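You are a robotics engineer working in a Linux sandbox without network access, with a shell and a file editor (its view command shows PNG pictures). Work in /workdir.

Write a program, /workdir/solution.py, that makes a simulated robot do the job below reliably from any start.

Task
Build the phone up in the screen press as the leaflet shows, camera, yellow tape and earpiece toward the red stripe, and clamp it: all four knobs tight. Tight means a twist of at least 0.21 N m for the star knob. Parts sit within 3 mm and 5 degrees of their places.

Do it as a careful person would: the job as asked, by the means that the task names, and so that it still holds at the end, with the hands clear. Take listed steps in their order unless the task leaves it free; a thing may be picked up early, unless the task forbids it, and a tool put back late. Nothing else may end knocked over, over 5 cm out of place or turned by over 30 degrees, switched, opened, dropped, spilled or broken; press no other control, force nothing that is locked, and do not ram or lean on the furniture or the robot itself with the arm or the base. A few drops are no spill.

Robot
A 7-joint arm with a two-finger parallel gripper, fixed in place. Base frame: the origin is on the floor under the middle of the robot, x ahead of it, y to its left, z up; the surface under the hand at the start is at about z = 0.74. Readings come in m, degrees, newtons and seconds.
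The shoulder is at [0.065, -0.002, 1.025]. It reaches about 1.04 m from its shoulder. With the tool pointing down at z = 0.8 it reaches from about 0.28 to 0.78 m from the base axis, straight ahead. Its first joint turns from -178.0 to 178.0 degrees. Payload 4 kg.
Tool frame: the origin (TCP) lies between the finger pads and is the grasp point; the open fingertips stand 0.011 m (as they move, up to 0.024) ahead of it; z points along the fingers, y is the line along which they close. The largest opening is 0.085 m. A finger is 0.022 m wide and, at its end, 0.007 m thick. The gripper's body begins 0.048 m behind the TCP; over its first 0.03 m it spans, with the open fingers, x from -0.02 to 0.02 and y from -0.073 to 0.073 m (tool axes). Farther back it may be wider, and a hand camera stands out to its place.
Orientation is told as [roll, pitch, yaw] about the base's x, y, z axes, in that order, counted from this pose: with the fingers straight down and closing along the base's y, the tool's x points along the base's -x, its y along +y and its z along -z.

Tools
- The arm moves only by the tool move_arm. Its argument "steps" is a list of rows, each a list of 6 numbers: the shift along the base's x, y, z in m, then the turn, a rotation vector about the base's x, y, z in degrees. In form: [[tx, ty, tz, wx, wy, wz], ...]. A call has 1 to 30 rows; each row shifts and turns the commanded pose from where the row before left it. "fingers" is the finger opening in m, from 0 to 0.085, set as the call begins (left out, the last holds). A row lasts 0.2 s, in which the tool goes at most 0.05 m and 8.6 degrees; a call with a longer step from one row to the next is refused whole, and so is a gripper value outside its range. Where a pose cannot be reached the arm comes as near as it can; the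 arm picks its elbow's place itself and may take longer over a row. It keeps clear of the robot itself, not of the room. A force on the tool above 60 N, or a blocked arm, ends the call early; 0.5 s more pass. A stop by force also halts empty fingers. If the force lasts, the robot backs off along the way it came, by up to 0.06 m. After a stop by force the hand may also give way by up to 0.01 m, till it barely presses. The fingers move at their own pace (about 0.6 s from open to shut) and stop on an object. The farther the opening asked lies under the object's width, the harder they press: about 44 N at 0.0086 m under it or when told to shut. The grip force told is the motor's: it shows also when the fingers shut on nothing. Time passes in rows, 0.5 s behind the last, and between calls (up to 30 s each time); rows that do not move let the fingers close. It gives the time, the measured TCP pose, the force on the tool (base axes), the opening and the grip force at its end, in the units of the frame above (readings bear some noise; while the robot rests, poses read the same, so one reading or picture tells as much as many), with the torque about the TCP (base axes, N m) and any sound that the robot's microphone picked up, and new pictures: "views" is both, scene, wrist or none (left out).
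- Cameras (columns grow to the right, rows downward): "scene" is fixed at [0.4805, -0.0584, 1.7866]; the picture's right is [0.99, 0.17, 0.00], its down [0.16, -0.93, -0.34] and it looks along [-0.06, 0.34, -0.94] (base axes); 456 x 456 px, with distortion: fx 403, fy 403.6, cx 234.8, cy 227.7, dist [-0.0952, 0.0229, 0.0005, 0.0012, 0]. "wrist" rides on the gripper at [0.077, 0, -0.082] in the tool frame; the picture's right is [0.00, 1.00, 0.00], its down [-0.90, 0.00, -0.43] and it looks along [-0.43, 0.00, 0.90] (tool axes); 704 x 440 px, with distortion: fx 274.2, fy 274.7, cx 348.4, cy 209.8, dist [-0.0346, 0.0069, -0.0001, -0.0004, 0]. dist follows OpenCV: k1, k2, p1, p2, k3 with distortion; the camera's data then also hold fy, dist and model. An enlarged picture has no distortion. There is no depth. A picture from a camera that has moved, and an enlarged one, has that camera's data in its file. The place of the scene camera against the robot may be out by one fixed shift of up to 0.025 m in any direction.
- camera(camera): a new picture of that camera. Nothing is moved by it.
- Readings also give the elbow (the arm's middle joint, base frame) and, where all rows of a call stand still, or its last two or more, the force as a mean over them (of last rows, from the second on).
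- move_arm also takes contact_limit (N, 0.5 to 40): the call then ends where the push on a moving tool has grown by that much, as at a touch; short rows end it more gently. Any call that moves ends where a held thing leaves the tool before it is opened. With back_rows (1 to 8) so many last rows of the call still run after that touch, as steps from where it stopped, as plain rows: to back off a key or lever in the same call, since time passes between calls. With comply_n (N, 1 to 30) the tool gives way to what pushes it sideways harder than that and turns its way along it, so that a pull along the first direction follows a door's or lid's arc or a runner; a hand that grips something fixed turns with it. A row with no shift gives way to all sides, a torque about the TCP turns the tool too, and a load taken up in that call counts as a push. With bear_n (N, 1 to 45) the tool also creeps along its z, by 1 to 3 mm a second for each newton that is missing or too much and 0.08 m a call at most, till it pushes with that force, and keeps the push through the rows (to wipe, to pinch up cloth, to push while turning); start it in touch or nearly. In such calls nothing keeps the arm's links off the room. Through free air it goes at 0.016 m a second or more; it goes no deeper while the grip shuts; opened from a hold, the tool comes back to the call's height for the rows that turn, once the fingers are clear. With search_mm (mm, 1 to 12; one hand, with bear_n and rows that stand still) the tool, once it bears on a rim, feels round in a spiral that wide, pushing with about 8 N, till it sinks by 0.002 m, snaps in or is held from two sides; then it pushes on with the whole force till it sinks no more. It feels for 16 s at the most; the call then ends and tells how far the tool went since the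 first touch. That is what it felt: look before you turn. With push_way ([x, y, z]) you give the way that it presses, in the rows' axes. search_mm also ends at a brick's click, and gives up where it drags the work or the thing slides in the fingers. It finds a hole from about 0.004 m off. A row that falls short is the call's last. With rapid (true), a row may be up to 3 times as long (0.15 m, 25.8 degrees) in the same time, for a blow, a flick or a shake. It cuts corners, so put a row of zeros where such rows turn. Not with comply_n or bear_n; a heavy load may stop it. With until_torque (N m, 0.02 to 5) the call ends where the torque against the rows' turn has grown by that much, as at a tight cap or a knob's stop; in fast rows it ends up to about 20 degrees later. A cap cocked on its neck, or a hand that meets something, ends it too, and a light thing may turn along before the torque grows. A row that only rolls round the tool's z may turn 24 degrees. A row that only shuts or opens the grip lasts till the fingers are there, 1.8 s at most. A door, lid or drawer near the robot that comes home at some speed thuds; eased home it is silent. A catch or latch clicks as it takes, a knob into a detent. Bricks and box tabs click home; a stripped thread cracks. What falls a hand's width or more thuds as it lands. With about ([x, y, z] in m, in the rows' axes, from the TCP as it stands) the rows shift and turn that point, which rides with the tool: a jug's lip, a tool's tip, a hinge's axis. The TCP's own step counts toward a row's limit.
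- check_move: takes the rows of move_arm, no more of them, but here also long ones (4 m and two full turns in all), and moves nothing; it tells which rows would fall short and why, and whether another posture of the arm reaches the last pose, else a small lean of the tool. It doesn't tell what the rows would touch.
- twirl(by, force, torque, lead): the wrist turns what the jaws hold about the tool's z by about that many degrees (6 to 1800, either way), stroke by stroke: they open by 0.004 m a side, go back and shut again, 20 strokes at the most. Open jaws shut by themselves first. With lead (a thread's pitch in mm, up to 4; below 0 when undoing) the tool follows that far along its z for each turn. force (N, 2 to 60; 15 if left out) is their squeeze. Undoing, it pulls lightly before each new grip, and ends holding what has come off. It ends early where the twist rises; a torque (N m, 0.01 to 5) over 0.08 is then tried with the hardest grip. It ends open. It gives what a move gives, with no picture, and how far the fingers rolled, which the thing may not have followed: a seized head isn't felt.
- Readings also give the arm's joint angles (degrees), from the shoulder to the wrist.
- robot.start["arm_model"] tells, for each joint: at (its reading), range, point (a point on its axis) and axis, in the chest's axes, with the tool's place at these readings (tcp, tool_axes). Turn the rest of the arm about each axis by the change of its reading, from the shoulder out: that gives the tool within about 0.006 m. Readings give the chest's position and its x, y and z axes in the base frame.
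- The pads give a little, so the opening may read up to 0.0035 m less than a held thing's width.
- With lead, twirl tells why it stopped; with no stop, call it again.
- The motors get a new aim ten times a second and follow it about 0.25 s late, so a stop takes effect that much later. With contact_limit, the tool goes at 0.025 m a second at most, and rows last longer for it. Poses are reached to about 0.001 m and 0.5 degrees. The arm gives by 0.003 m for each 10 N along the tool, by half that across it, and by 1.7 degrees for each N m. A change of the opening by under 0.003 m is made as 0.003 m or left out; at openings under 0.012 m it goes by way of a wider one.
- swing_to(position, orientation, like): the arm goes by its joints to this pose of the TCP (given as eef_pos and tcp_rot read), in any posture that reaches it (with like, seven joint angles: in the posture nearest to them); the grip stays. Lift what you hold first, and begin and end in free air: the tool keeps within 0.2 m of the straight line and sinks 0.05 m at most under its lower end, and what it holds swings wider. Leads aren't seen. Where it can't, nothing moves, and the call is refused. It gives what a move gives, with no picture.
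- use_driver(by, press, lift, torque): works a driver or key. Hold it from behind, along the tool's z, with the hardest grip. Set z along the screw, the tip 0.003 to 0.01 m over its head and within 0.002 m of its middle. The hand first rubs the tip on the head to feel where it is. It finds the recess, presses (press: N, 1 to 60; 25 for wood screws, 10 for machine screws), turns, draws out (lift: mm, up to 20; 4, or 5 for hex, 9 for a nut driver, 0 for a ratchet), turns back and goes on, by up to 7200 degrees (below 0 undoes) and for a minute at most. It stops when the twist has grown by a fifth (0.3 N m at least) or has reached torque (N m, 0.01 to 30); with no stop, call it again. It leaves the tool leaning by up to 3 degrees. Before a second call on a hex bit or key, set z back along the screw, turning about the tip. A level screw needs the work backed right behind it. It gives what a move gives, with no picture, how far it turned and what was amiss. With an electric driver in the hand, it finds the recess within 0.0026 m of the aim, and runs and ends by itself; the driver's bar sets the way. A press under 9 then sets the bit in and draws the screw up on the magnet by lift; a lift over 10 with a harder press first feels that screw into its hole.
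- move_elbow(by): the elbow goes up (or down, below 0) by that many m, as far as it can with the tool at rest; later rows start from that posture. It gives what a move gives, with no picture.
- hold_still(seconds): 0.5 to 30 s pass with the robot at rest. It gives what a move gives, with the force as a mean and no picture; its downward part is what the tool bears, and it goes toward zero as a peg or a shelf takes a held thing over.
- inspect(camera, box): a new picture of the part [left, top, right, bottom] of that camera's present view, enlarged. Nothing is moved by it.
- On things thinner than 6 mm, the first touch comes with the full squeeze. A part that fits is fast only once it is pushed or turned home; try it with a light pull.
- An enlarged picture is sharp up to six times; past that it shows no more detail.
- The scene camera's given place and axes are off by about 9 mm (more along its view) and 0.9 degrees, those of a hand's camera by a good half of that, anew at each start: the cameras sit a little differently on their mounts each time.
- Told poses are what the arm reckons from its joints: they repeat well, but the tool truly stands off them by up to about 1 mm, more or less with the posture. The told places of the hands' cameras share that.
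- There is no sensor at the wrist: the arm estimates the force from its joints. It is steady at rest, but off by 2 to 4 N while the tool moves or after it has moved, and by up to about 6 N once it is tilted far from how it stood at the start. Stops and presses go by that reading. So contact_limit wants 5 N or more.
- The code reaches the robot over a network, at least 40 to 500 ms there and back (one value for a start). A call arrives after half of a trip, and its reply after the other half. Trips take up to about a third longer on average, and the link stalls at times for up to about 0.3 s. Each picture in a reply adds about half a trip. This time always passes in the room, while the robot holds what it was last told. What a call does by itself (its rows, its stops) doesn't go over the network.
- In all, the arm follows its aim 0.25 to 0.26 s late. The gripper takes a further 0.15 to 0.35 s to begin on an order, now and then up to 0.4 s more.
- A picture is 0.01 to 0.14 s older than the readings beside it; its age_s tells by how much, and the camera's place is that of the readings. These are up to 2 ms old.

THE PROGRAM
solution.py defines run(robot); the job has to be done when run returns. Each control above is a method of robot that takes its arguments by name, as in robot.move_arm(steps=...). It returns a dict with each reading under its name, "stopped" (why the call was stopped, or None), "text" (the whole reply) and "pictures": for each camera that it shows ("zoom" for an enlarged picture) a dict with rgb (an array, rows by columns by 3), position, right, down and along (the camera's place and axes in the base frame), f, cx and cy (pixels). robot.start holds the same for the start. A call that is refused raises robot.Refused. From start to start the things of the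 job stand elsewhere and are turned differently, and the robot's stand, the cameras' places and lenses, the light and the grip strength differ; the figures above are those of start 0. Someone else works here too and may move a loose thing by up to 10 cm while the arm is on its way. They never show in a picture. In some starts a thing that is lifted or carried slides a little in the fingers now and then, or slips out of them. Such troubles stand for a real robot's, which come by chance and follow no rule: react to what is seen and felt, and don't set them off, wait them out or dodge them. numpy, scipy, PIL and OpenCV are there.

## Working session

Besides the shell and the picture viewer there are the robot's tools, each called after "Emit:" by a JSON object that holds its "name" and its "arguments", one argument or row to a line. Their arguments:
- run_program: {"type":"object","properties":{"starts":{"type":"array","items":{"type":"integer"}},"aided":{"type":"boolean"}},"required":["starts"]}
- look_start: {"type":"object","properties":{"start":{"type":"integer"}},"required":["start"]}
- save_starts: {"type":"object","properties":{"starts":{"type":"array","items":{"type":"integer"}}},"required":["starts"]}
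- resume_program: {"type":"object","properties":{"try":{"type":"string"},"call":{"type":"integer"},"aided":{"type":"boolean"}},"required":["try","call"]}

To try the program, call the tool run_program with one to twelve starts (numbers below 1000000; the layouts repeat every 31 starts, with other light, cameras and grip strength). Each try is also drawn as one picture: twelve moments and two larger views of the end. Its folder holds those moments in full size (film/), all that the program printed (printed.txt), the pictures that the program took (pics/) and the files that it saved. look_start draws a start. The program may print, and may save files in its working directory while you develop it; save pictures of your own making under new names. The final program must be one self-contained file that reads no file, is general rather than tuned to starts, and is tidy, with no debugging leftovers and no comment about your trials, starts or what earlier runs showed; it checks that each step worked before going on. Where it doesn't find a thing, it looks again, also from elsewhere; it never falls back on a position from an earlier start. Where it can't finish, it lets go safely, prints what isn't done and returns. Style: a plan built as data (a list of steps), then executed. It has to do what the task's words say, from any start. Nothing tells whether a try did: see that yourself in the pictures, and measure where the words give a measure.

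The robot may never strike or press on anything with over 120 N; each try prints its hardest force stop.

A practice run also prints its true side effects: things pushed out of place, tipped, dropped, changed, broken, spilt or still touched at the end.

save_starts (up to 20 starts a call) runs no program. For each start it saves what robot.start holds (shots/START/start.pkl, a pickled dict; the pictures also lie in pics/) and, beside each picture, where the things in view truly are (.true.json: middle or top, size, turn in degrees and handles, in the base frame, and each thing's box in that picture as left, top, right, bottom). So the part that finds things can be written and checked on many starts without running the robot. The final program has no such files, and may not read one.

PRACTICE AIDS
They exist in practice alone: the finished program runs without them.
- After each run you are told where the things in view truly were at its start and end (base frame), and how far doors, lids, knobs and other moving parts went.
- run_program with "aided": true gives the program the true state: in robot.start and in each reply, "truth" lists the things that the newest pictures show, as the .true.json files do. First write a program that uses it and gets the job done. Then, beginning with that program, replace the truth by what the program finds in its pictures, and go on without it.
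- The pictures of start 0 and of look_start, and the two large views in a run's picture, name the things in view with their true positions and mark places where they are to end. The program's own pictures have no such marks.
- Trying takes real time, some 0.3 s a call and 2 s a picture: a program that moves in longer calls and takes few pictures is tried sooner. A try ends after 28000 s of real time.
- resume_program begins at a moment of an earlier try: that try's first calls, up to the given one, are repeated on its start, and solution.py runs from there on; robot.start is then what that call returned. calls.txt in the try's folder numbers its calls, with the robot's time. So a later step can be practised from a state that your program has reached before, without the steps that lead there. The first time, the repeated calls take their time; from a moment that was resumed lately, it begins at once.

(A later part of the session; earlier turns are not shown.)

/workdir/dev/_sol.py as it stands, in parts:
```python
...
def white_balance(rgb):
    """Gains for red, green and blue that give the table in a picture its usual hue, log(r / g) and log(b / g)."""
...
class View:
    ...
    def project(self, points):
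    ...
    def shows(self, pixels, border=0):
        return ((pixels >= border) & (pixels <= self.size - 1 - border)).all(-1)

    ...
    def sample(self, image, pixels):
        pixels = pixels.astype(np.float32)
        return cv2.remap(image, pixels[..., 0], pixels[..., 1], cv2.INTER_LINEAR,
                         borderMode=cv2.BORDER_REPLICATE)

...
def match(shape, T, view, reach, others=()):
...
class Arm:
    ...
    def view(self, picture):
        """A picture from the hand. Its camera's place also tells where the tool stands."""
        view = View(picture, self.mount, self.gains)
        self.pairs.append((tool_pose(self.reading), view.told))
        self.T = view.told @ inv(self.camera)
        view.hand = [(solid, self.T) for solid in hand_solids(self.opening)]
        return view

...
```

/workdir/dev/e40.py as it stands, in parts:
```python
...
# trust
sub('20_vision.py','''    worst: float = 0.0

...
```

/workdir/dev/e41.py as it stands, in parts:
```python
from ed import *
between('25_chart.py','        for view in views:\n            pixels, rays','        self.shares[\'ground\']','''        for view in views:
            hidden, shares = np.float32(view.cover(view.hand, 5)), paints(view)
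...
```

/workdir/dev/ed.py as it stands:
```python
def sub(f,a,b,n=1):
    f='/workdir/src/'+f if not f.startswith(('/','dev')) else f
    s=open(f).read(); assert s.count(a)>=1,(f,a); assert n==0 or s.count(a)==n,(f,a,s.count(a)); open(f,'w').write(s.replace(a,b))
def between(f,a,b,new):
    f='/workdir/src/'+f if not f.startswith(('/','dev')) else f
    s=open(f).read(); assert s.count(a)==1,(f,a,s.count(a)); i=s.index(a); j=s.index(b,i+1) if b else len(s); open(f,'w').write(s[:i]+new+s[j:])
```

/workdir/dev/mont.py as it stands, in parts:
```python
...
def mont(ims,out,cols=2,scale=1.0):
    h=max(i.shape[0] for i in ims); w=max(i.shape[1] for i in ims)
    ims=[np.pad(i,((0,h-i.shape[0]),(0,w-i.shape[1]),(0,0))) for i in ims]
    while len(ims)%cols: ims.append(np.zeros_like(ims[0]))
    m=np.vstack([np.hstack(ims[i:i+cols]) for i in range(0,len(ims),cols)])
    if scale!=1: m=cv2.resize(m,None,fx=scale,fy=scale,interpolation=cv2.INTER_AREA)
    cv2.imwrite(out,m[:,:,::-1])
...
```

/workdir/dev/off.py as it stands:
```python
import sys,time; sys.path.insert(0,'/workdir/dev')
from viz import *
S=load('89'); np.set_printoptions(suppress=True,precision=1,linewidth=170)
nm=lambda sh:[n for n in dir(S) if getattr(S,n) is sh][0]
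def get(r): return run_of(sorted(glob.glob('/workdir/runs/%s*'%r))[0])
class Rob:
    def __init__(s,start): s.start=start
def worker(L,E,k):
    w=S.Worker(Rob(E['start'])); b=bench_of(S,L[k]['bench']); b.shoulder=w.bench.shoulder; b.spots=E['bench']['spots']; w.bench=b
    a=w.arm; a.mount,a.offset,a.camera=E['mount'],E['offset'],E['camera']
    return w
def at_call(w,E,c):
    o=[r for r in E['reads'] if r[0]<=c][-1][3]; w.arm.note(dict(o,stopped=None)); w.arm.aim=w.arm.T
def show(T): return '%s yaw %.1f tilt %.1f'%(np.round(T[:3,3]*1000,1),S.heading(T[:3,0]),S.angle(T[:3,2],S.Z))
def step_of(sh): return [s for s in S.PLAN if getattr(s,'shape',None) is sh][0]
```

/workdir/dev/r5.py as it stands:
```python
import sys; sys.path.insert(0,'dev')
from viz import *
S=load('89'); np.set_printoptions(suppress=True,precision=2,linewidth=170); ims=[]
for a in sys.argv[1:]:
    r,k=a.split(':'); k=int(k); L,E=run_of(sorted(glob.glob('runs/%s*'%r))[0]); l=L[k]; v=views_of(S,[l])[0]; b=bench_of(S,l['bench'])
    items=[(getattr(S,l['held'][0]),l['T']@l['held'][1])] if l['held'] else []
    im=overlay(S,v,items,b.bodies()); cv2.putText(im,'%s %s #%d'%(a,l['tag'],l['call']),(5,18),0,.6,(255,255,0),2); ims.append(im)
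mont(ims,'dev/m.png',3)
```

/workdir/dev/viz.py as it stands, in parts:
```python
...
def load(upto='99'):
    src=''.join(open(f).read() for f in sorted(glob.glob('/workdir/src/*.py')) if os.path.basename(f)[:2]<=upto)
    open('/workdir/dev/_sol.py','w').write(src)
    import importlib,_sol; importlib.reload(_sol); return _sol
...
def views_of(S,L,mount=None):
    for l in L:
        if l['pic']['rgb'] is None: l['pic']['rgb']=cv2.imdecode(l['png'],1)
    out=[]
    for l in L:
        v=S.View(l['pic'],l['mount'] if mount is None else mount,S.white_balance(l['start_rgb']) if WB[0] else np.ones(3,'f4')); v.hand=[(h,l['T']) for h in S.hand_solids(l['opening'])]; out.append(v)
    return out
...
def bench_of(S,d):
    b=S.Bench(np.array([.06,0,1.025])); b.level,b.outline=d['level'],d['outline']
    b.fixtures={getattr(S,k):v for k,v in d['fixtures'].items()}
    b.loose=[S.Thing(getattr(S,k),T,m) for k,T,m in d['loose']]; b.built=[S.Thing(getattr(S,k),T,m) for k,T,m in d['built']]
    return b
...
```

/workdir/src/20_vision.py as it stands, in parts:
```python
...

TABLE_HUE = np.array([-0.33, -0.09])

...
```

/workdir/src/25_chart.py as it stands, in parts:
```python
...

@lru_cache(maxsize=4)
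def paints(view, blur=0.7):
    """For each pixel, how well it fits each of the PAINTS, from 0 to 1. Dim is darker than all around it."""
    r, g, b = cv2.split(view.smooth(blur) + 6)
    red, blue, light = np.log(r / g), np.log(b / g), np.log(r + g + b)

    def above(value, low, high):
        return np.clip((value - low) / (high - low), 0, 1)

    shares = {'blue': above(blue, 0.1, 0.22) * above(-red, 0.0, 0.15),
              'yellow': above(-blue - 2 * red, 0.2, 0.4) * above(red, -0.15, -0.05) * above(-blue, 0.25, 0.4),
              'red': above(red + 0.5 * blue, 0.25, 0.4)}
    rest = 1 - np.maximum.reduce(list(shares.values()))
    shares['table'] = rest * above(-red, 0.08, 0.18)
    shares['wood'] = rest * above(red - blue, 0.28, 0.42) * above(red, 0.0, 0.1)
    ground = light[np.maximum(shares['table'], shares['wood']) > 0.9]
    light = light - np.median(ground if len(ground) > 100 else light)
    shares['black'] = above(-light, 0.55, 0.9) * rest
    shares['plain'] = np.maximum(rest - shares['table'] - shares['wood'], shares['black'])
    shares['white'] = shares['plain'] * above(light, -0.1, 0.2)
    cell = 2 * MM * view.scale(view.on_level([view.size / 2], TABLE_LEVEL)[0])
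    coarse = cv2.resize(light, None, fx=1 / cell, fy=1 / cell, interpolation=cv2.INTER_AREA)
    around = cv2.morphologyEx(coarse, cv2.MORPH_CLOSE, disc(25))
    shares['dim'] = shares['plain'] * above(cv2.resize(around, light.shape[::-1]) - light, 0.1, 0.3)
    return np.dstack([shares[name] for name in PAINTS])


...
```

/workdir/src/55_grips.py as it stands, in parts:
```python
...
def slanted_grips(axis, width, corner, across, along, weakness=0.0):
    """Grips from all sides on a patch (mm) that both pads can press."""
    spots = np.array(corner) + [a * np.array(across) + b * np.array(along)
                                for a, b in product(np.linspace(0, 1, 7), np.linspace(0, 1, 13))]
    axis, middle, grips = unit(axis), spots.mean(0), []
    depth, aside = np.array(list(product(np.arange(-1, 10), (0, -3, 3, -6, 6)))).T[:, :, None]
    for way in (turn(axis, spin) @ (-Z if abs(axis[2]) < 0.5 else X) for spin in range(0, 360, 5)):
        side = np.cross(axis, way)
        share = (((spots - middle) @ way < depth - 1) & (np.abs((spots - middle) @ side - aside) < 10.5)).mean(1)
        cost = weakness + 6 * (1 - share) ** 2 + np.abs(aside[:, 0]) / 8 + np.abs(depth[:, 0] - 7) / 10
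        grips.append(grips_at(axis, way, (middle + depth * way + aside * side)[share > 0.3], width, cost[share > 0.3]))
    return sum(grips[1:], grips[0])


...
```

View /workdir/dev/m.png

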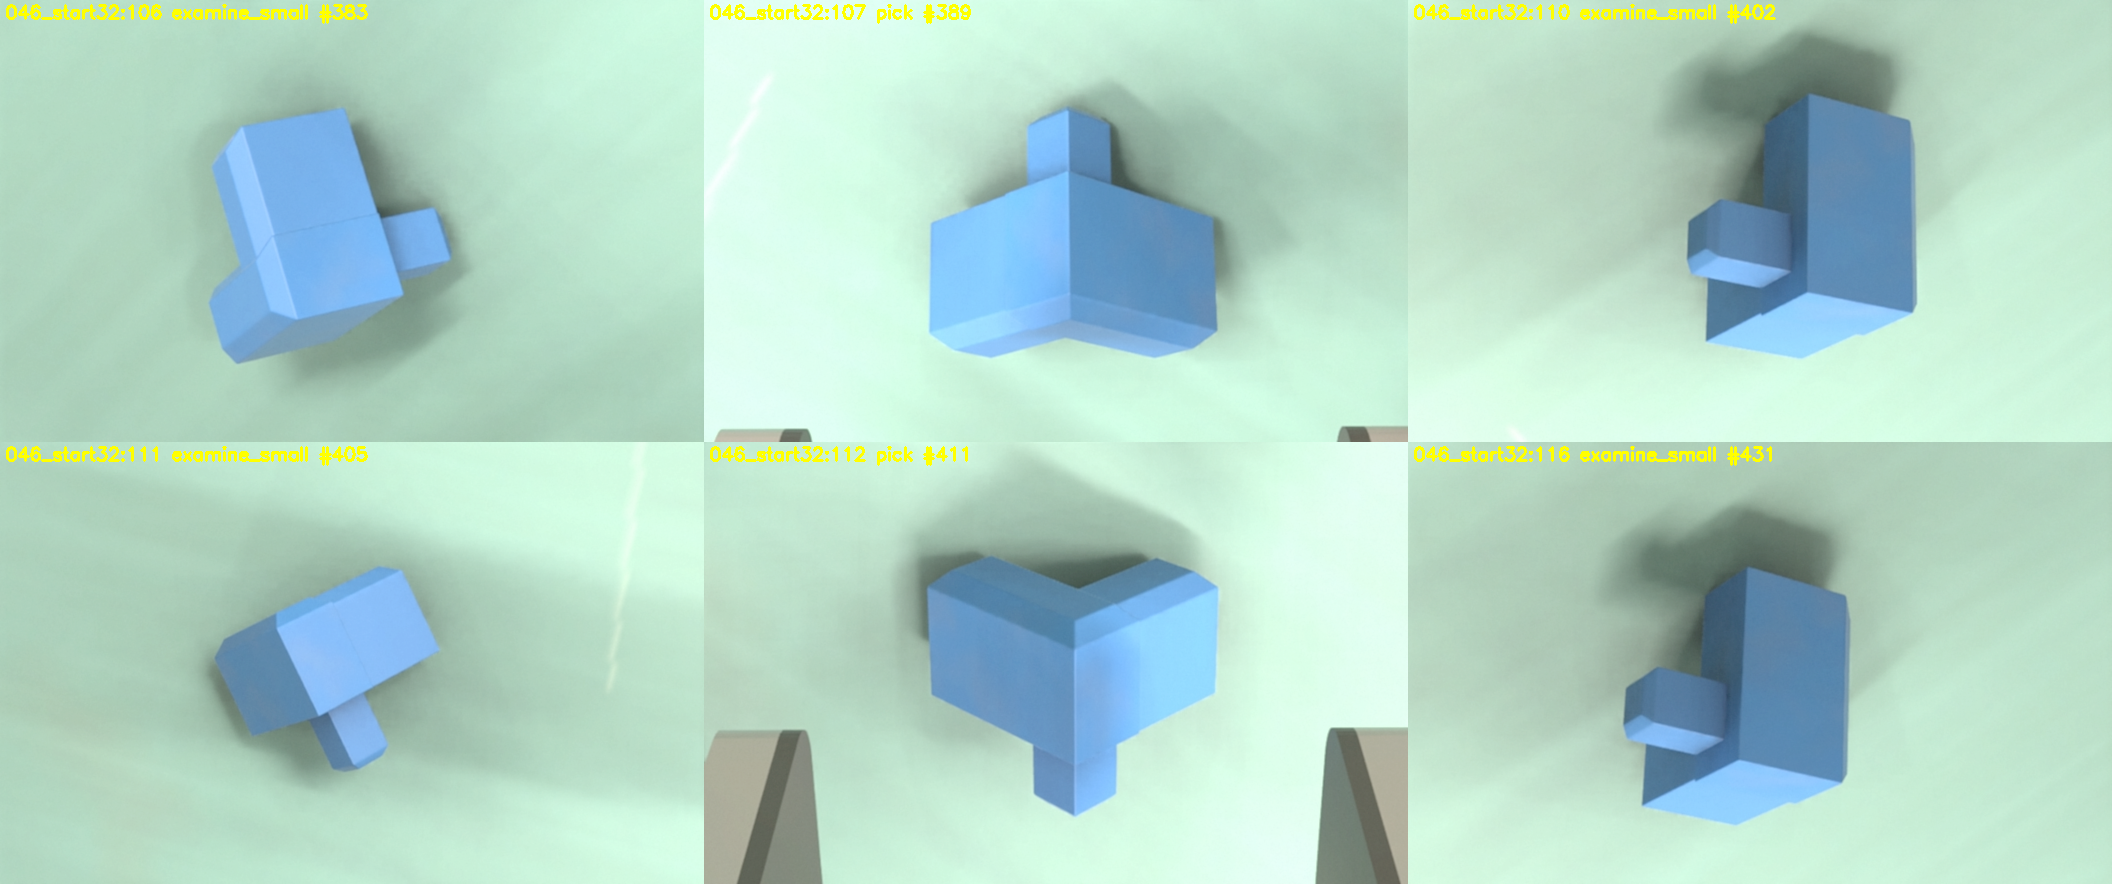

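Emit:
{"name": "save_starts", "arguments": {
  "starts": [124,125,126,127,128,129,130,131,132,133,134,135,136,137,138,139,140,141,142,143]
}}

```text
shots/124: start.pkl, pics/000_scene.true.json, pics/000_wrist.true.json
shots/125: start.pkl, pics/000_scene.true.json, pics/000_wrist.true.json
shots/126: start.pkl, pics/000_scene.true.json, pics/000_wrist.true.json
shots/127: start.pkl, pics/000_scene.true.json, pics/000_wrist.true.json
shots/128: start.pkl, pics/000_scene.true.json, pics/000_wrist.true.json
shots/129: start.pkl, pics/000_scene.true.json, pics/000_wrist.true.json
shots/130: start.pkl, pics/000_scene.true.json, pics/000_wrist.true.json
shots/131: start.pkl, pics/000_scene.true.json, pics/000_wrist.true.json
shots/132: start.pkl, pics/000_scene.true.json, pics/000_wrist.true.json
shots/133: start.pkl, pics/000_scene.true.json, pics/000_wrist.true.json
shots/134: start.pkl, pics/000_scene.true.json, pics/000_wrist.true.json
shots/135: start.pkl, pics/000_scene.true.json, pics/000_wrist.true.json
shots/136: start.pkl, pics/000_scene.true.json, pics/000_wrist.true.json
shots/137: start.pkl, pics/000_scene.true.json, pics/000_wrist.true.json
shots/138: start.pkl, pics/000_scene.true.json, pics/000_wrist.true.json
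shots/139: start.pkl, pics/000_scene.true.json, pics/000_wrist.true.json
shots/140: start.pkl, pics/000_scene.true.json, pics/000_wrist.true.json
shots/141: start.pkl, pics/000_scene.true.json, pics/000_wrist.true.json
shots/142: start.pkl, pics/000_scene.true.json, pics/000_wrist.true.json
shots/143: start.pkl, pics/000_scene.true.json, pics/000_wrist.true.json
```

Emit:
{"name": "save_starts", "arguments": {
  "starts": [155,156,157,158,159,160,161,162,163,164,165,166,167,168,169,170,171,172,173,174]
}}

```text
shots/155: start.pkl, pics/000_scene.true.json, pics/000_wrist.true.json
shots/156: start.pkl, pics/000_scene.true.json, pics/000_wrist.true.json
shots/157: start.pkl, pics/000_scene.true.json, pics/000_wrist.true.json
shots/158: start.pkl, pics/000_scene.true.json, pics/000_wrist.true.json
shots/159: start.pkl, pics/000_scene.true.json, pics/000_wrist.true.json
shots/160: start.pkl, pics/000_scene.true.json, pics/000_wrist.true.json
shots/161: start.pkl, pics/000_scene.true.json, pics/000_wrist.true.json
shots/162: start.pkl, pics/000_scene.true.json, pics/000_wrist.true.json
shots/163: start.pkl, pics/000_scene.true.json, pics/000_wrist.true.json
shots/164: start.pkl, pics/000_scene.true.json, pics/000_wrist.true.json
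shots/165: start.pkl, pics/000_scene.true.json, pics/000_wrist.true.json
shots/166: start.pkl, pics/000_scene.true.json, pics/000_wrist.true.json
shots/167: start.pkl, pics/000_scene.true.json, pics/000_wrist.true.json
shots/168: start.pkl, pics/000_scene.true.json, pics/000_wrist.true.json
shots/169: start.pkl, pics/000_scene.true.json, pics/000_wrist.true.json
shots/170: start.pkl, pics/000_scene.true.json, pics/000_wrist.true.json
shots/171: start.pkl, pics/000_scene.true.json, pics/000_wrist.true.json
shots/172: start.pkl, pics/000_scene.true.json, pics/000_wrist.true.json
shots/173: start.pkl, pics/000_scene.true.json, pics/000_wrist.true.json
shots/174: start.pkl, pics/000_scene.true.json, pics/000_wrist.true.json
```

Emit:
{"name": "save_starts", "arguments": {
  "starts": [186,187,188,189,190,191,192,193,194,195,196,197,198,199,200,201,202,203,204,205]
}}

```text
shots/186: start.pkl, pics/000_scene.true.json, pics/000_wrist.true.json
shots/187: start.pkl, pics/000_scene.true.json, pics/000_wrist.true.json
shots/188: start.pkl, pics/000_scene.true.json, pics/000_wrist.true.json
shots/189: start.pkl, pics/000_scene.true.json, pics/000_wrist.true.json
shots/190: start.pkl, pics/000_scene.true.json, pics/000_wrist.true.json
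shots/191: start.pkl, pics/000_scene.true.json, pics/000_wrist.true.json
shots/192: start.pkl, pics/000_scene.true.json, pics/000_wrist.true.json
shots/193: start.pkl, pics/000_scene.true.json, pics/000_wrist.true.json
shots/194: start.pkl, pics/000_scene.true.json, pics/000_wrist.true.json
shots/195: start.pkl, pics/000_scene.true.json, pics/000_wrist.true.json
shots/196: start.pkl, pics/000_scene.true.json, pics/000_wrist.true.json
shots/197: start.pkl, pics/000_scene.true.json, pics/000_wrist.true.json
shots/198: start.pkl, pics/000_scene.true.json, pics/000_wrist.true.json
shots/199: start.pkl, pics/000_scene.true.json, pics/000_wrist.true.json
shots/200: start.pkl, pics/000_scene.true.json, pics/000_wrist.true.json
shots/201: start.pkl, pics/000_scene.true.json, pics/000_wrist.true.json
shots/202: start.pkl, pics/000_scene.true.json, pics/000_wrist.true.json
shots/203: start.pkl, pics/000_scene.true.json, pics/000_wrist.true.json
shots/204: start.pkl, pics/000_scene.true.json, pics/000_wrist.true.json
shots/205: start.pkl, pics/000_scene.true.json, pics/000_wrist.true.json
```

Emit:
{"name": "save_starts", "arguments": {
  "starts": [217,218,219,220,221,222,223,224,225,226,227,228,229,230,231,232,233,234,235,236]
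}}

```text
shots/217: start.pkl, pics/000_scene.true.json, pics/000_wrist.true.json
shots/218: start.pkl, pics/000_scene.true.json, pics/000_wrist.true.json
shots/219: start.pkl, pics/000_scene.true.json, pics/000_wrist.true.json
shots/220: start.pkl, pics/000_scene.true.json, pics/000_wrist.true.json
shots/221: start.pkl, pics/000_scene.true.json, pics/000_wrist.true.json
shots/222: start.pkl, pics/000_scene.true.json, pics/000_wrist.true.json
shots/223: start.pkl, pics/000_scene.true.json, pics/000_wrist.true.json
shots/224: start.pkl, pics/000_scene.true.json, pics/000_wrist.true.json
shots/225: start.pkl, pics/000_scene.true.json, pics/000_wrist.true.json
shots/226: start.pkl, pics/000_scene.true.json, pics/000_wrist.true.json
shots/227: start.pkl, pics/000_scene.true.json, pics/000_wrist.true.json
shots/228: start.pkl, pics/000_scene.true.json, pics/000_wrist.true.json
shots/229: start.pkl, pics/000_scene.true.json, pics/000_wrist.true.json
shots/230: start.pkl, pics/000_scene.true.json, pics/000_wrist.true.json
shots/231: start.pkl, pics/000_scene.true.json, pics/000_wrist.true.json
shots/232: start.pkl, pics/000_scene.true.json, pics/000_wrist.true.json
shots/233: start.pkl, pics/000_scene.true.json, pics/000_wrist.true.json
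shots/234: start.pkl, pics/000_scene.true.json, pics/000_wrist.true.json
shots/235: start.pkl, pics/000_scene.true.json, pics/000_wrist.true.json
shots/236: start.pkl, pics/000_scene.true.json, pics/000_wrist.true.json
```

```bash
cd /workdir && cat > dev/c6.py <<'EOF'
import sys; sys.path.insert(0,'dev')
from off import *
np.set_printoptions(precision=2,linewidth=200)
rows=[]
for n in sorted(map(int,os.listdir('shots'))):
    st=pickle.load(open('shots/%d/start.pkl'%n,'rb')); p=st['pictures']['wrist']; G=S.white_balance(p['rgb'])
    raw=p['rgb'].astype('f4'); sm=cv2.GaussianBlur(raw,(0,0),1.5); r,g,b=cv2.split(sm*G+6); red,blue=np.log(r/g),np.log(b/g)
    t=(np.hypot(red+0.33,blue+0.09)<0.06); te=cv2.erode(np.uint8(t),np.ones((7,7)))>0
    noise=np.std((raw-sm)[...,1][te]) if te.sum()>100 else np.nan
    gr=cv2.GaussianBlur(raw[...,1],(0,0),0.5); e=lambda im:np.percentile(np.hypot(*np.gradient(im)),99.7)
    rows.append((n,np.log(G[1]/G[0]),np.log(G[1]/G[2]),np.median(sm[...,1][t]),noise,e(gr)/e(cv2.GaussianBlur(gr,(0,0),2)),(raw.max(2)>253).mean(),t.mean(),np.percentile(sm[...,1],3)))
rows=np.array(rows); print(np.nanpercentile(rows,[0,3,50,97,100],axis=0))
for k,name in ((1,'red'),(2,'blue'),(3,'light'),(4,'noise'),(5,'sharp'),(8,'dark')):
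    o=np.argsort(rows[:,k]); print(name,[(int(rows[i,0]),round(rows[i,k],2)) for i in list(o[:4])+list(o[-6:])])
EOF
python3 dev/c6.py | sed 's/np.float64//g'
```

```text
[[  0.    -0.08  -0.1   82.05   0.75   1.79   0.     0.15   9.53]
 [  4.77  -0.06  -0.06  86.84   0.8    1.83   0.     0.15  11.36]
 [118.     0.     0.   114.44   1.26   2.32   0.     0.2   17.18]
 [231.23   0.06   0.06 155.81   2.17   2.82   0.12   0.28  25.78]
 [236.     0.14   0.08 214.95   3.5    2.9    0.45   0.3   40.45]]
red [(155, (-0.08)), (70, (-0.08)), (163, (-0.08)), (232, (-0.06)), (128, (0.06)), (172, (0.06)), (77, (0.06)), (204, (0.06)), (131, (0.08)), (38, (0.14))]
blue [(38, (-0.1)), (19, (-0.08)), (131, (-0.08)), (1, (-0.06)), (37, (0.06)), (31, (0.06)), (43, (0.06)), (163, (0.06)), (236, (0.06)), (70, (0.08))]
light [(134, (82.05)), (103, (82.24)), (218, (85.46)), (167, (86.44)), (126, (155.51)), (223, (156.81)), (235, (160.05)), (13, (161.32)), (236, (163.16)), (32, (214.95))]
noise [(42, (0.75)), (18, (0.76)), (72, (0.76)), (164, (0.78)), (126, (2.16)), (62, (2.19)), (202, (2.19)), (103, (2.21)), (48, (2.37)), (9, (3.5))]
sharp [(11, (1.79)), (136, (1.8)), (42, (1.8)), (107, (1.8)), (77, (2.82)), (48, (2.84)), (65, (2.85)), (226, (2.88)), (81, (2.89)), (141, (2.9))]
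dark [(103, (9.53)), (218, (10.24)), (134, (10.55)), (224, (10.61)), (64, (25.58)), (205, (26.45)), (126, (27.31)), (235, (27.7)), (223, (29.06)), (32, (40.45))]
```

```bash
cd /workdir && cat > /tmp/x.py <<'EOF'
import sys; sys.path.insert(0,'/workdir/dev')
from off import *
D=pickle.load(open('/workdir/dev/sweeps/32.pkl','rb')); L=D['L']; vs=views_of(S,L,D['mount']); print(vs[0].gains)
P={'rack':(0.60,0.10,.748),'rack2':(0.64,0.19,.748),'table':(0.62,-0.06,.74),'table2':(0.55,0.0,.74),'table3':(0.27,0.33,.74),'tray':(0.1,0.58,.748),'spacer':(0.616,0.17,.758),'bar':(0.557,0.256,.766),'pad':(0.262,0.632,.765),'press':(0.368,0.396,.758),'paper':(0.5,0.55,.76)}
for k,p in P.items():
    print(k,[tuple(int(x) for x in v.sample(cv2.GaussianBlur(v.rgb,(0,0),1),v.project(np.array([[p]])))[0,0]) for v in vs if v.shows(v.project(np.array(p)),5) and v.project(np.array(p))[1]<330])
mont([v.rgb for v in vs],'/workdir/dev/m.png',3)
EOF
python3 /tmp/x.py
```

```text
[1.  1.1 1.1]
rack [(255, 255, 217), (255, 255, 209), (255, 255, 210)]
rack2 [(255, 255, 195), (254, 254, 197), (255, 255, 178)]
table [(227, 255, 247), (243, 255, 255)]
table2 [(255, 254, 188), (255, 254, 177), (254, 254, 190)]
table3 [(220, 254, 242), (213, 254, 232), (172, 213, 185), (146, 128, 108)]
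tray [(255, 255, 171), (255, 238, 148)]
spacer [(254, 253, 125), (247, 241, 87)]
bar [(255, 255, 255), (255, 255, 255), (255, 255, 237)]
pad [(255, 137, 84), (255, 137, 84)]
press [(255, 255, 255), (255, 238, 217), (227, 206, 186), (212, 193, 175)]
paper [(251, 228, 192), (254, 250, 215)]
```

View /workdir/dev/m.png

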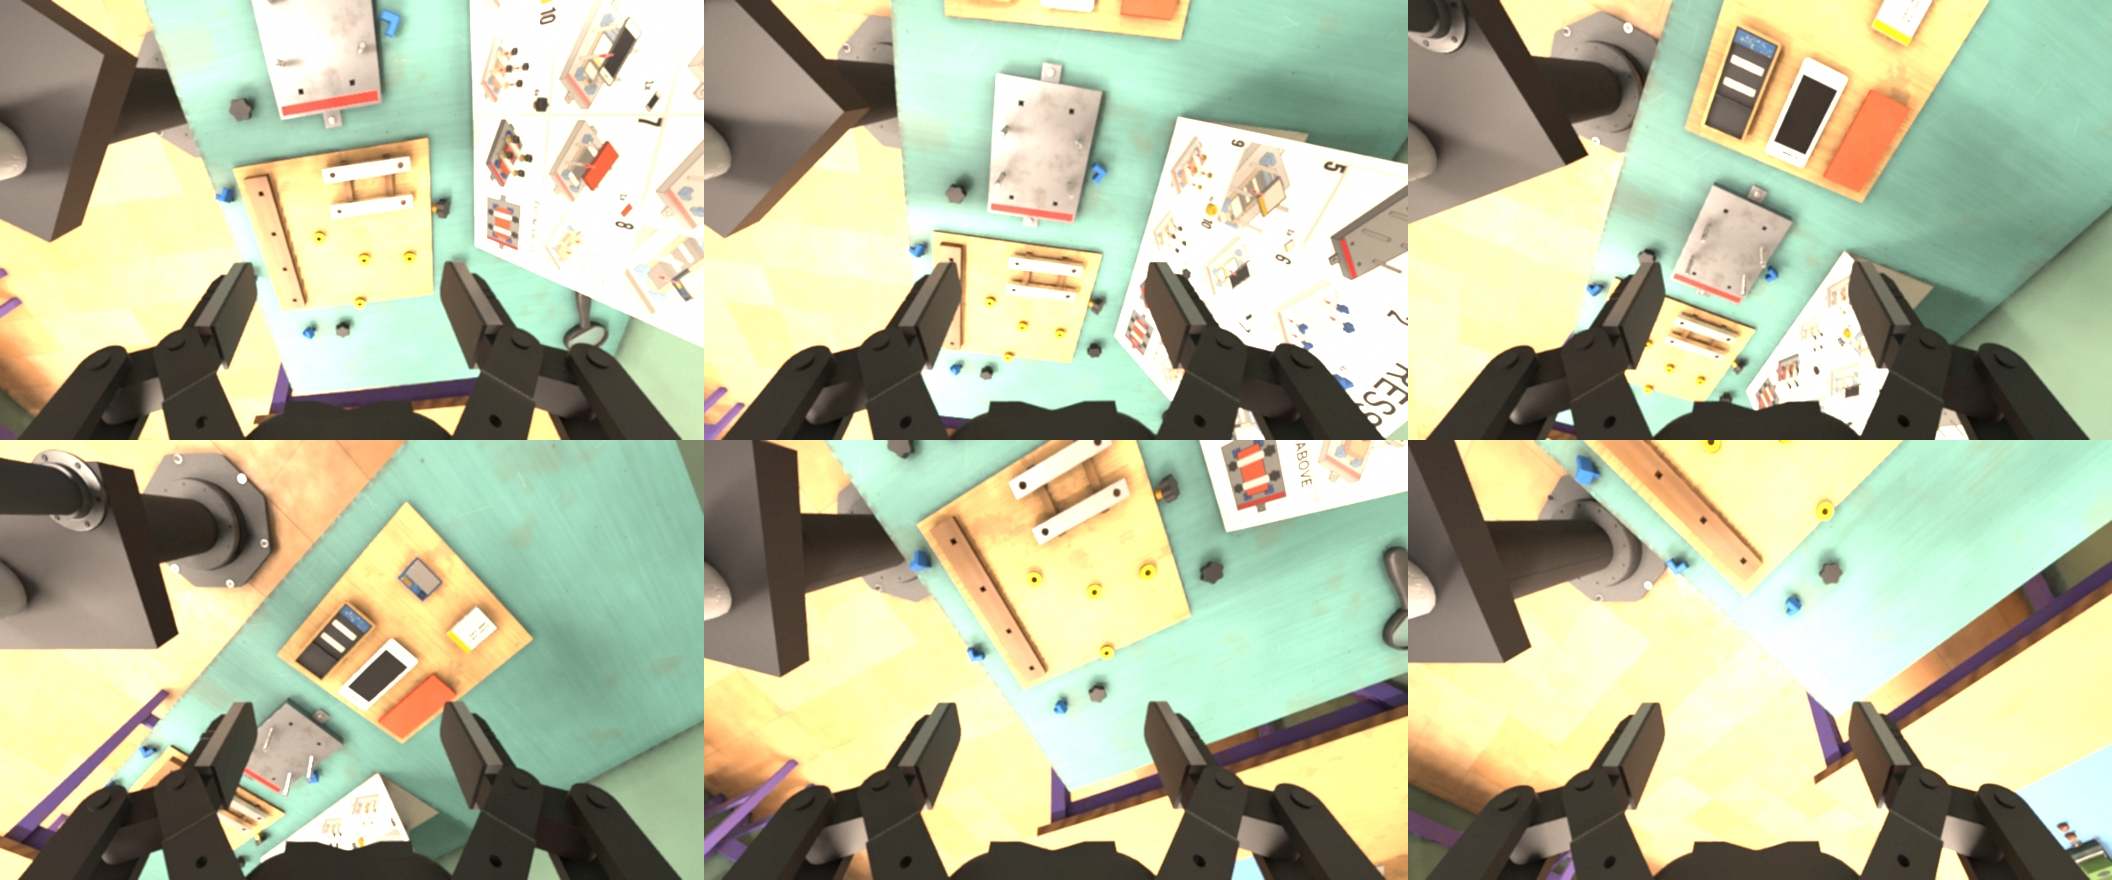

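```bash
cd /workdir/dev && python3 - <<'EOF'
from ed import *
sub('20_vision.py','TABLE_HUE = np.array([-0.33, -0.09])','TABLE_HUE, WOOD_HUE = (-0.33, -0.09), (0.26, -0.36)')
sub('25_chart.py','''@lru_cache(maxsize=4)
def paints(''','''def blown_out(view, blur):
    """The masks of the table top and of the wood that are too bright for the camera to show their hue."""
    raw = cv2.GaussianBlur(np.float32(view.rgb), (0, 0), blur)
    r, g, b = cv2.split(raw * view.gains / view.gains[1])
    return ((g > 240) & (np.maximum(r, raw[..., 0]) < np.minimum(b, g - 9)),
            (g > 215) & (raw[..., 0] > 250) & (b > 0.58 * g) & (b < 0.86 * g))


@lru_cache(maxsize=4)
def paints(''')
sub('25_chart.py','''np.log(r + g + b)

    def above''','''np.log(r + g + b)
    for mask, hue in zip(blown_out(view, blur), (TABLE_HUE, WOOD_HUE)):
        red[mask], blue[mask] = hue

    def above''')
sub('55_grips.py','''        cost = weakness + 6 * (1 - share) ** 2 + np.abs(aside[:, 0]) / 8 + np.abs(depth[:, 0] - 7) / 10
''','''        scant = np.maximum(4 - depth[:, 0] + ((spots - middle) @ way).min(), 0)
        cost = weakness + 6 * (1 - share) ** 2 + 1.5 * scant + np.abs(aside[:, 0]) / 8 + np.abs(depth[:, 0] - 7) / 10
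''')
EOF
cd .. && python3 dev/sv.py - 32 | cut -c1-900
```

```text
32 - ['miss PAD [0.262, 0.632]', 'miss STOP [0.475, 0.027]', 'short PAD 1', 'short STOP 1', 'new KNOB [611.  41.]']
```

View /workdir/dev/m.png

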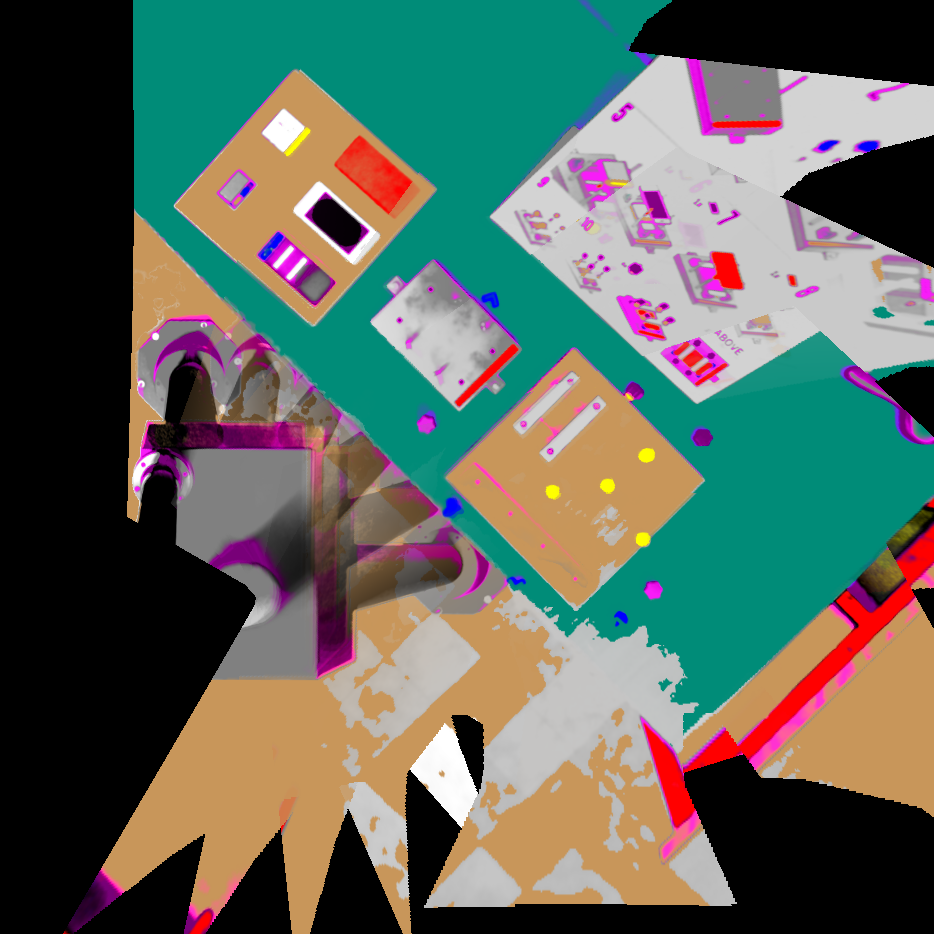

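```bash
cd /workdir/dev && python3 - <<'EOF'
from ed import *
sub('20_vision.py','TABLE_HUE, WOOD_HUE = (-0.33, -0.09), (0.26, -0.36)','TABLE_HUE, WOOD_HUE, PAD_HUE = (-0.33, -0.09), (0.26, -0.36), (0.8, -0.5)')
between('25_chart.py','def blown_out(','@lru_cache(maxsize=4)','''def blown_out(view, blur):
    """Hues, each with the mask of the pixels that are too bright for the camera to show it."""
    raw = cv2.GaussianBlur(np.float32(view.rgb), (0, 0), blur)
    r, g, b = cv2.split(raw * view.gains / view.gains[1])
    return [(TABLE_HUE, (g > 245) & (np.maximum(r, raw[..., 0]) < np.minimum(b, g - 15))),
            (WOOD_HUE, (raw[..., 0] > 250) & (g > 215) & (b > 0.58 * g) & (b < 0.86 * g)),
            (PAD_HUE, (raw[..., 0] > 250) & (r > 1.5 * g) & (b > 0.45 * g))]


''')
sub('25_chart.py','for mask, hue in zip(blown_out(view, blur), (TABLE_HUE, WOOD_HUE)):','for hue, mask in blown_out(view, blur):')
EOF
cd .. && (python3 dev/sv.py - 32 0 1 2 3 4 5 6 7 8 9 10 11 12 13 14 15 16 > /tmp/a.txt & (python3 dev/sv.py - 17 18 19 33 36 37 38 39 40 41 43 70 99 103; python3 dev/sv.py 1.5,1.5,1.5 5 13 17 38 40) > /tmp/b.txt; wait); cat /tmp/a.txt /tmp/b.txt | grep -v '\[\]' | cut -c1-250
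```

```text
32 - ['LEAFLET off 325 mm 10 deg', 'miss SCREEN [0.203, 0.564]', 'miss PAD [0.262, 0.632]', 'miss STOP [0.433, 0.447]', 'miss STOP [0.475, 0.027]', 'miss BAR [0.518, 0.295]', 'short SCREEN 1', 'short PAD 1', 'short STOP 2', 'new BAR [608. 294.]', 'ne
4 - ['LEAFLET off 6 mm 0 deg']
11 - ['new KNOB [601. -20.]']
```

```bash
cd /workdir/dev && python3 - <<'EOF'
from ed import *
sub('25_chart.py','light = light - np.median(ground if len(ground) > 100 else light)','light = light - min(np.median(ground if len(ground) > 100 else light), np.log(580))')
EOF
cd .. && python3 dev/sv.py - 32 | cut -c1-400; grep -h 'examine_small.*KNOB' runs/040_start11/printed.txt; python3 - <<'EOF'
import pickle,numpy as np
D=pickle.load(open('/workdir/dev/sweeps/11.pkl','rb')); print([(k,np.round(T[:2,3]*1e3)) for k,T,m in D['bench']['loose'] if k=='KNOB'])
EOF
```

```text
32 - ['miss STOP [0.475, 0.027]', 'short STOP 1', 'new KNOB [611.  41.]']
 examine_small #879 p247 KNOB True [656.   92.4 748. ] yaw 42.6 tilt 0.0
 examine_small #929 p263 KNOB True [887.7 200.3 740. ] yaw 24.2 tilt 0.0
 examine_small #962 p269 KNOB True [740.1  77.6 748. ] yaw -0.7 tilt 0.0
 examine_small #1007 p283 KNOB True [797.9 -70.5 740. ] yaw 7.6 tilt 0.0
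 examine_small #1039 p289 KNOB True [740.5  80.2 748. ] yaw 35.7 tilt 0.0
 examine_small #1106 p310 KNOB True [612.  -11.8 754. ] yaw -42.5 tilt 90.0
 examine_small #1140 p316 KNOB True [740.9  77.8 748. ] yaw 46.9 tilt 0.0
[('KNOB', array([657.,  94.])), ('KNOB', array([884., 204.])), ('KNOB', array([794., -67.])), ('KNOB', array([158., 967.]))]
```

```bash
cd /workdir && grep -v '^$' runs/046_start38/printed.txt | cut -c1-170 | sed -n 1,75p | grep -vE 'settle'; python3 dev/r5.py 046_start38:30 046_start38:33 046_start38:35 046_start38:37 046_start38:65 046_start38:66
```

```text
 calibrate #42 p13 [472.8 289.8 758.5] yaw -44.8 tilt 0.0
done: survey
 examine_small #52 p17 STOP True [483.2 159.3 749.4] yaw -25.0 tilt 42.7
 choose #52 p17 w21+6 34>15 seat
 regard #64 p19 SLID 0.74 [  0.18  -0.01   1.35   0.06 -11.12   0.04]
 pick #66 p19 op 20.9 grip 24
 regard #71 p20 0.66 [-0.36  0.05 -0.18 -0.01  0.04 -0.01]
 sight #72 p21 0.90 [-0.1   0.58 -0.11] [ 0. -0.  0.]
 regard #74 p22 0.65 [-0.01 -0.02 -0.01  0.    0.03 -0.03]
 sight #75 p23 0.90 [ 0.1   0.38 -0.01] [-0. -0.  0.]
 lower #80 p23 short 7.9 lag [-0.1   0.5   5.01] F [-4.  -1.6 11.1]
   #81 move_arm {'bear_n': 10, 'search_mm': 3} -> None [445.1 361.6 784.5] F [-5.6, -5.5, 13.2] M [-0.15, -0.12, 0.32] op 21.3  
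 lower #82 p23 short -0.5 lag [0.  0.  2.4] F [-6.3 -6.  16.9]
 regard #84 p24 SLID 0.51 [ 2.35 -0.34 -5.61  0.26  8.05 -0.7 ]
 regard #87 p25 0.45 [-0.01 -0.03 -0.    0.    0.01 -0.02]
 sight #88 p26 0.82 [-0.09  0.47 -0.04] [-0. -0.  0.]
 regard #95 p27 0.47 [ 0.02  0.    0.01  0.   -0.02 -0.03]
 sight #96 p28 0.93 [-0.04  0.77 -0.05] [ 0. -0. -0.]
 lower #105 p28 short 2.4 lag [0.2  0.3  3.71] F [-3.4 -6.7 18.6]
 regard #106 p29 0.38 [-0.51  0.31 -0.17 -0.    0.02  0.01]
 let_go #106 [-67.7  34.    2.3] yaw -90.0 tilt 0.1 F [-3.4 -6.7 18.6]
 sight #111 p30 0.92 [ 0.13  0.7  -0.06] [ 0. -0.  0.]
 sight #117 p32 0.97 [-0.07  0.29 -0.05] [-0. -0.  0.]
 measure #118 p33 0.18 high -2.2 [ 0.92  0.43 -2.5 ] [-0.7  2.  -0.7]
 sight #121 p34 0.95 [ 0.1   0.18 -0.07] [ 0. -0. -0.]
 measure #122 p35 0.07 high -0.4 [-2.48 -0.19 -0.69] [ 0.  -1.2 -0.1]
 sight #125 p36 0.92 [ 0.32  0.67 -0.18] [-0. -0.  0.]
 measure #126 p37 0.12 high -2.3 [ 0.84  0.32 -2.62] [-0.6  2.1 -0.8]
 inspect #126 p37 None
 look_after #129 p38 
corner stops: the part does not sit in its seat; trying again
 examine_small #137 p41 STOP True [402.4 182.1 750. ] yaw -122.2 tilt 0.0
 choose #137 p41 w21+12 0>0 seat
 regard #148 p43 0.68 [-0.07  0.06 -0.    0.01 -0.03  0.01]
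 pick #150 p43 op 20.9 grip 24
 regard #155 p44 0.76 [ 0.03  0.01  0.15  0.02 -1.52  0.16]
 sight #156 p45 0.97 [-0.06  0.06 -0.09] [ 0.  0. -0.]
 regard #158 p46 0.82 [ 0.12 -0.    0.01 -0.    0.05  0.04]
 sight #159 p47 0.98 [-0.31 -0.17  0.02] [ 0. -0. -0.]
 lower #165 p47 short 0.5 lag [0.11 0.16 2.59] F [-1.4  0.9  3.6]
 regard #167 p48 0.73 [-0.11 -0.05 -0.    0.01 -0.03 -0.  ]
 let_go #167 [65.4 32.8  0.5] yaw -179.9 tilt 0.3 F [-1.4  0.9  3.5]
 sight #172 p49 0.96 [-0.04 -0.37  0.  ] [ 0.  0. -0.]
 sight #179 p51 0.91 [ 0.33 -0.3   0.06] [-0.  0.  0.]
 measure #180 p52 0.77 high 0.4 [-0.25 -0.39  0.21] [-0.5  1.7  0.6]
 inspect #180 p52 True
 examine_small #187 p55 STOP True [836.9  52.7 758. ] yaw -76.2 tilt 0.0
 choose #187 p55 w21+12 10>10 seat
 regard #198 p57 0.68 [ 0.28  0.18  0.05 -0.02 -0.03  0.02]
 pick #200 p57 op 20.9 grip 24
 regard #205 p58 0.43 [ 0.88  0.29  0.16  0.   -0.02  0.  ]
 sight #206 p59 0.94 [-0.24  0.56 -0.06] [ 0.  0. -0.]
 regard #209 p60 SLID 0.67 [ 0.5  -0.11 -4.37  0.25  9.01 -1.22]
 sight #210 p61 0.92 [-0.14  0.79 -0.01] [0. 0. 0.]
 regard #217 p62 SLID 0.47 [-0.02 -0.14 -9.12 -0.    2.41  0.18]
 sight #218 p63 0.94 [-0.15  0.52 -0.07] [ 0. -0. -0.]
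 regard #223 p64 0.38 [ 0.04  1.03 -0.    0.01  0.01  0.06]
 sight #224 p65 0.93 [-0.01  0.5  -0.12] [ 0. -0. -0.]
corner stops: the part does not sit in the fingers as it should; trying again
 let_go #234 [427.   86.8  12.1] yaw -30.6 tilt 11.4 F [-2.2  0.3  0.4]
 put_back #237 p66 
 examine_small #242 p67 STOP False [842.1  47.3 773.4] yaw 0.0 tilt 0.0
 examine_small #249 p70 STOP True [805.7  48.1 754.5] yaw -147.8 tilt 90.0
 choose #249 p70 w23+12 5>4 down [704.   22.5 755.7] yaw -32.0 tilt 93.6
 regard #261 p72 0.76 [ 0.17 -0.65  0.01 -0.04 -0.05  0.08]
 pick #263 p72 op 22.8 grip 28
 regard #268 p73 SLID 0.79 [-0.53  0.22 -0.53 -0.32  6.04  0.36]
 let_go #270 [352.3 -26.7  -1.6] yaw 12.7 tilt 93.7 F [-1.2  0.   3.7]
```

View /workdir/dev/m.png

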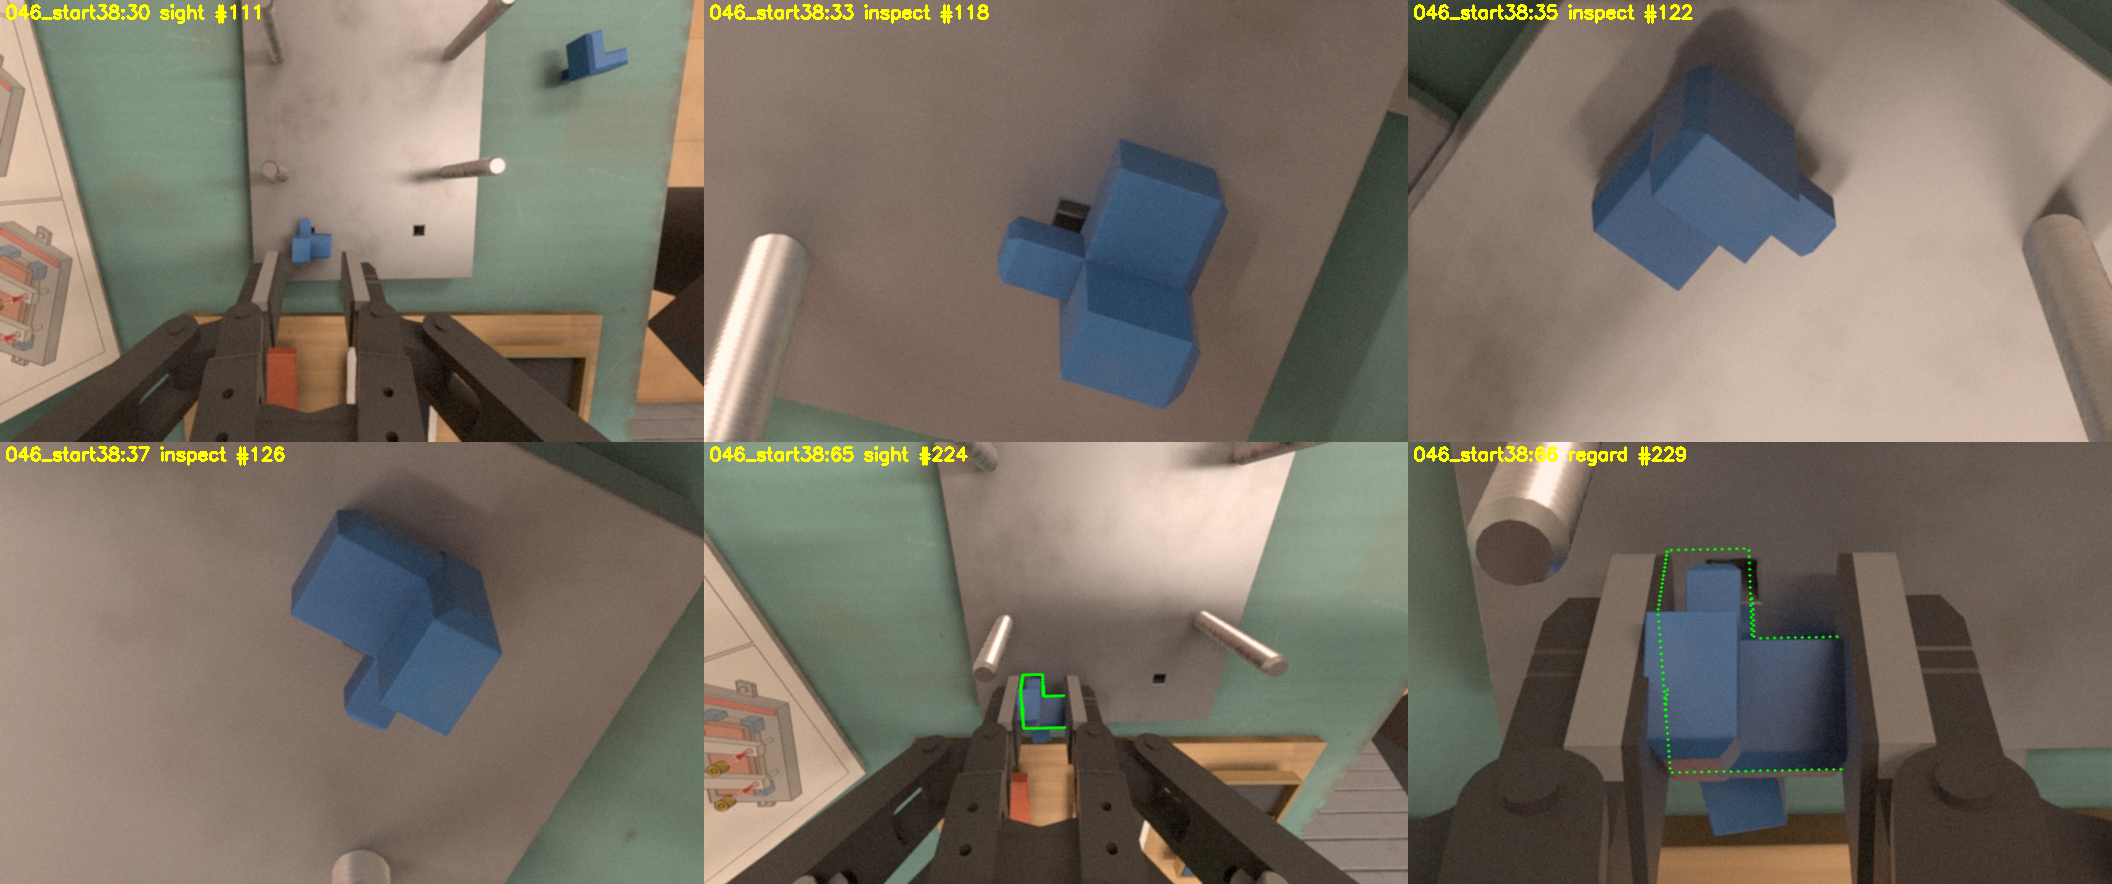

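```bash
cd /workdir && cat > /tmp/x.py <<'EOF'
import sys; sys.path.insert(0,'/workdir/dev')
from off import *
L,E=get('046_start38')
for k in (38,39,41,55,58,67,70):
    b=bench_of(S,L[k]['bench']); print(k,[(np.round(t.middle*1e3).astype(int).tolist(),t.measured) for t in b.loose if t.shape is S.STOP])
EOF
python3 /tmp/x.py; python3 - <<'EOF'
import glob,re,collections,numpy as np
sc=collections.defaultdict(list)
for f in sorted(glob.glob('/workdir/runs/04[016]*/printed.txt')+glob.glob('/workdir/runs/03[48]*/printed.txt')):
    sh=None
    for l in open(f):
        m=re.match(r' examine_\w+ #\d+ p\d+ (\w+) True',l)
        if m: sh=m.group(1)
        m=re.match(r' regard #\d+ p\d+ (SLID )?([\d.]+)',l)
        if m: sc[sh].append(float(m.group(2)))
for k,v in sc.items(): print(k,len(v),np.percentile(v,[0,1,2,5,10,50,100]).round(2))
EOF
python3 dev/r5.py 046_start38:17 046_start38:19 046_start38:20 046_start38:22 046_start38:24 046_start38:27 046_start38:29 046_start38:38 046_start38:58
```

```text
38 [([401, 177, 752], False), ([846, 50, 752], False), ([516, -11, 752], False)]
39 [([401, 177, 752], False), ([846, 50, 752], False), ([516, -11, 752], False), ([399, 195, 752], False)]
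41 [([401, 177, 752], False), ([846, 50, 752], False), ([516, -11, 752], False)]
55 [([846, 50, 752], False), ([516, -11, 752], False)]
58 [([516, -11, 752], False)]
67 [([516, -11, 752], False), ([842, 47, 773], False)]
70 [([516, -11, 752], False), ([801, 44, 760], False)]
STOP 704 [0.33 0.47 0.52 0.57 0.61 0.73 1.  ]
HOUSING 161 [0.65 0.67 0.7  0.76 0.79 0.88 0.98]
BOARD 153 [0.53 0.57 0.6  0.66 0.7  0.78 0.91]
BATTERY 157 [0.54 0.6  0.63 0.7  0.75 0.87 0.99]
SCREEN 130 [0.66 0.72 0.74 0.87 0.92 0.98 1.  ]
PAD 144 [0.6  0.61 0.61 0.62 0.64 0.73 1.  ]
BAR 209 [0.63 0.69 0.72 0.78 0.81 0.94 0.99]
SPACER 401 [0.56 0.67 0.69 0.74 0.8  0.95 1.  ]
KNOB 405 [0.42 0.52 0.54 0.58 0.6  0.68 0.9 ]
```

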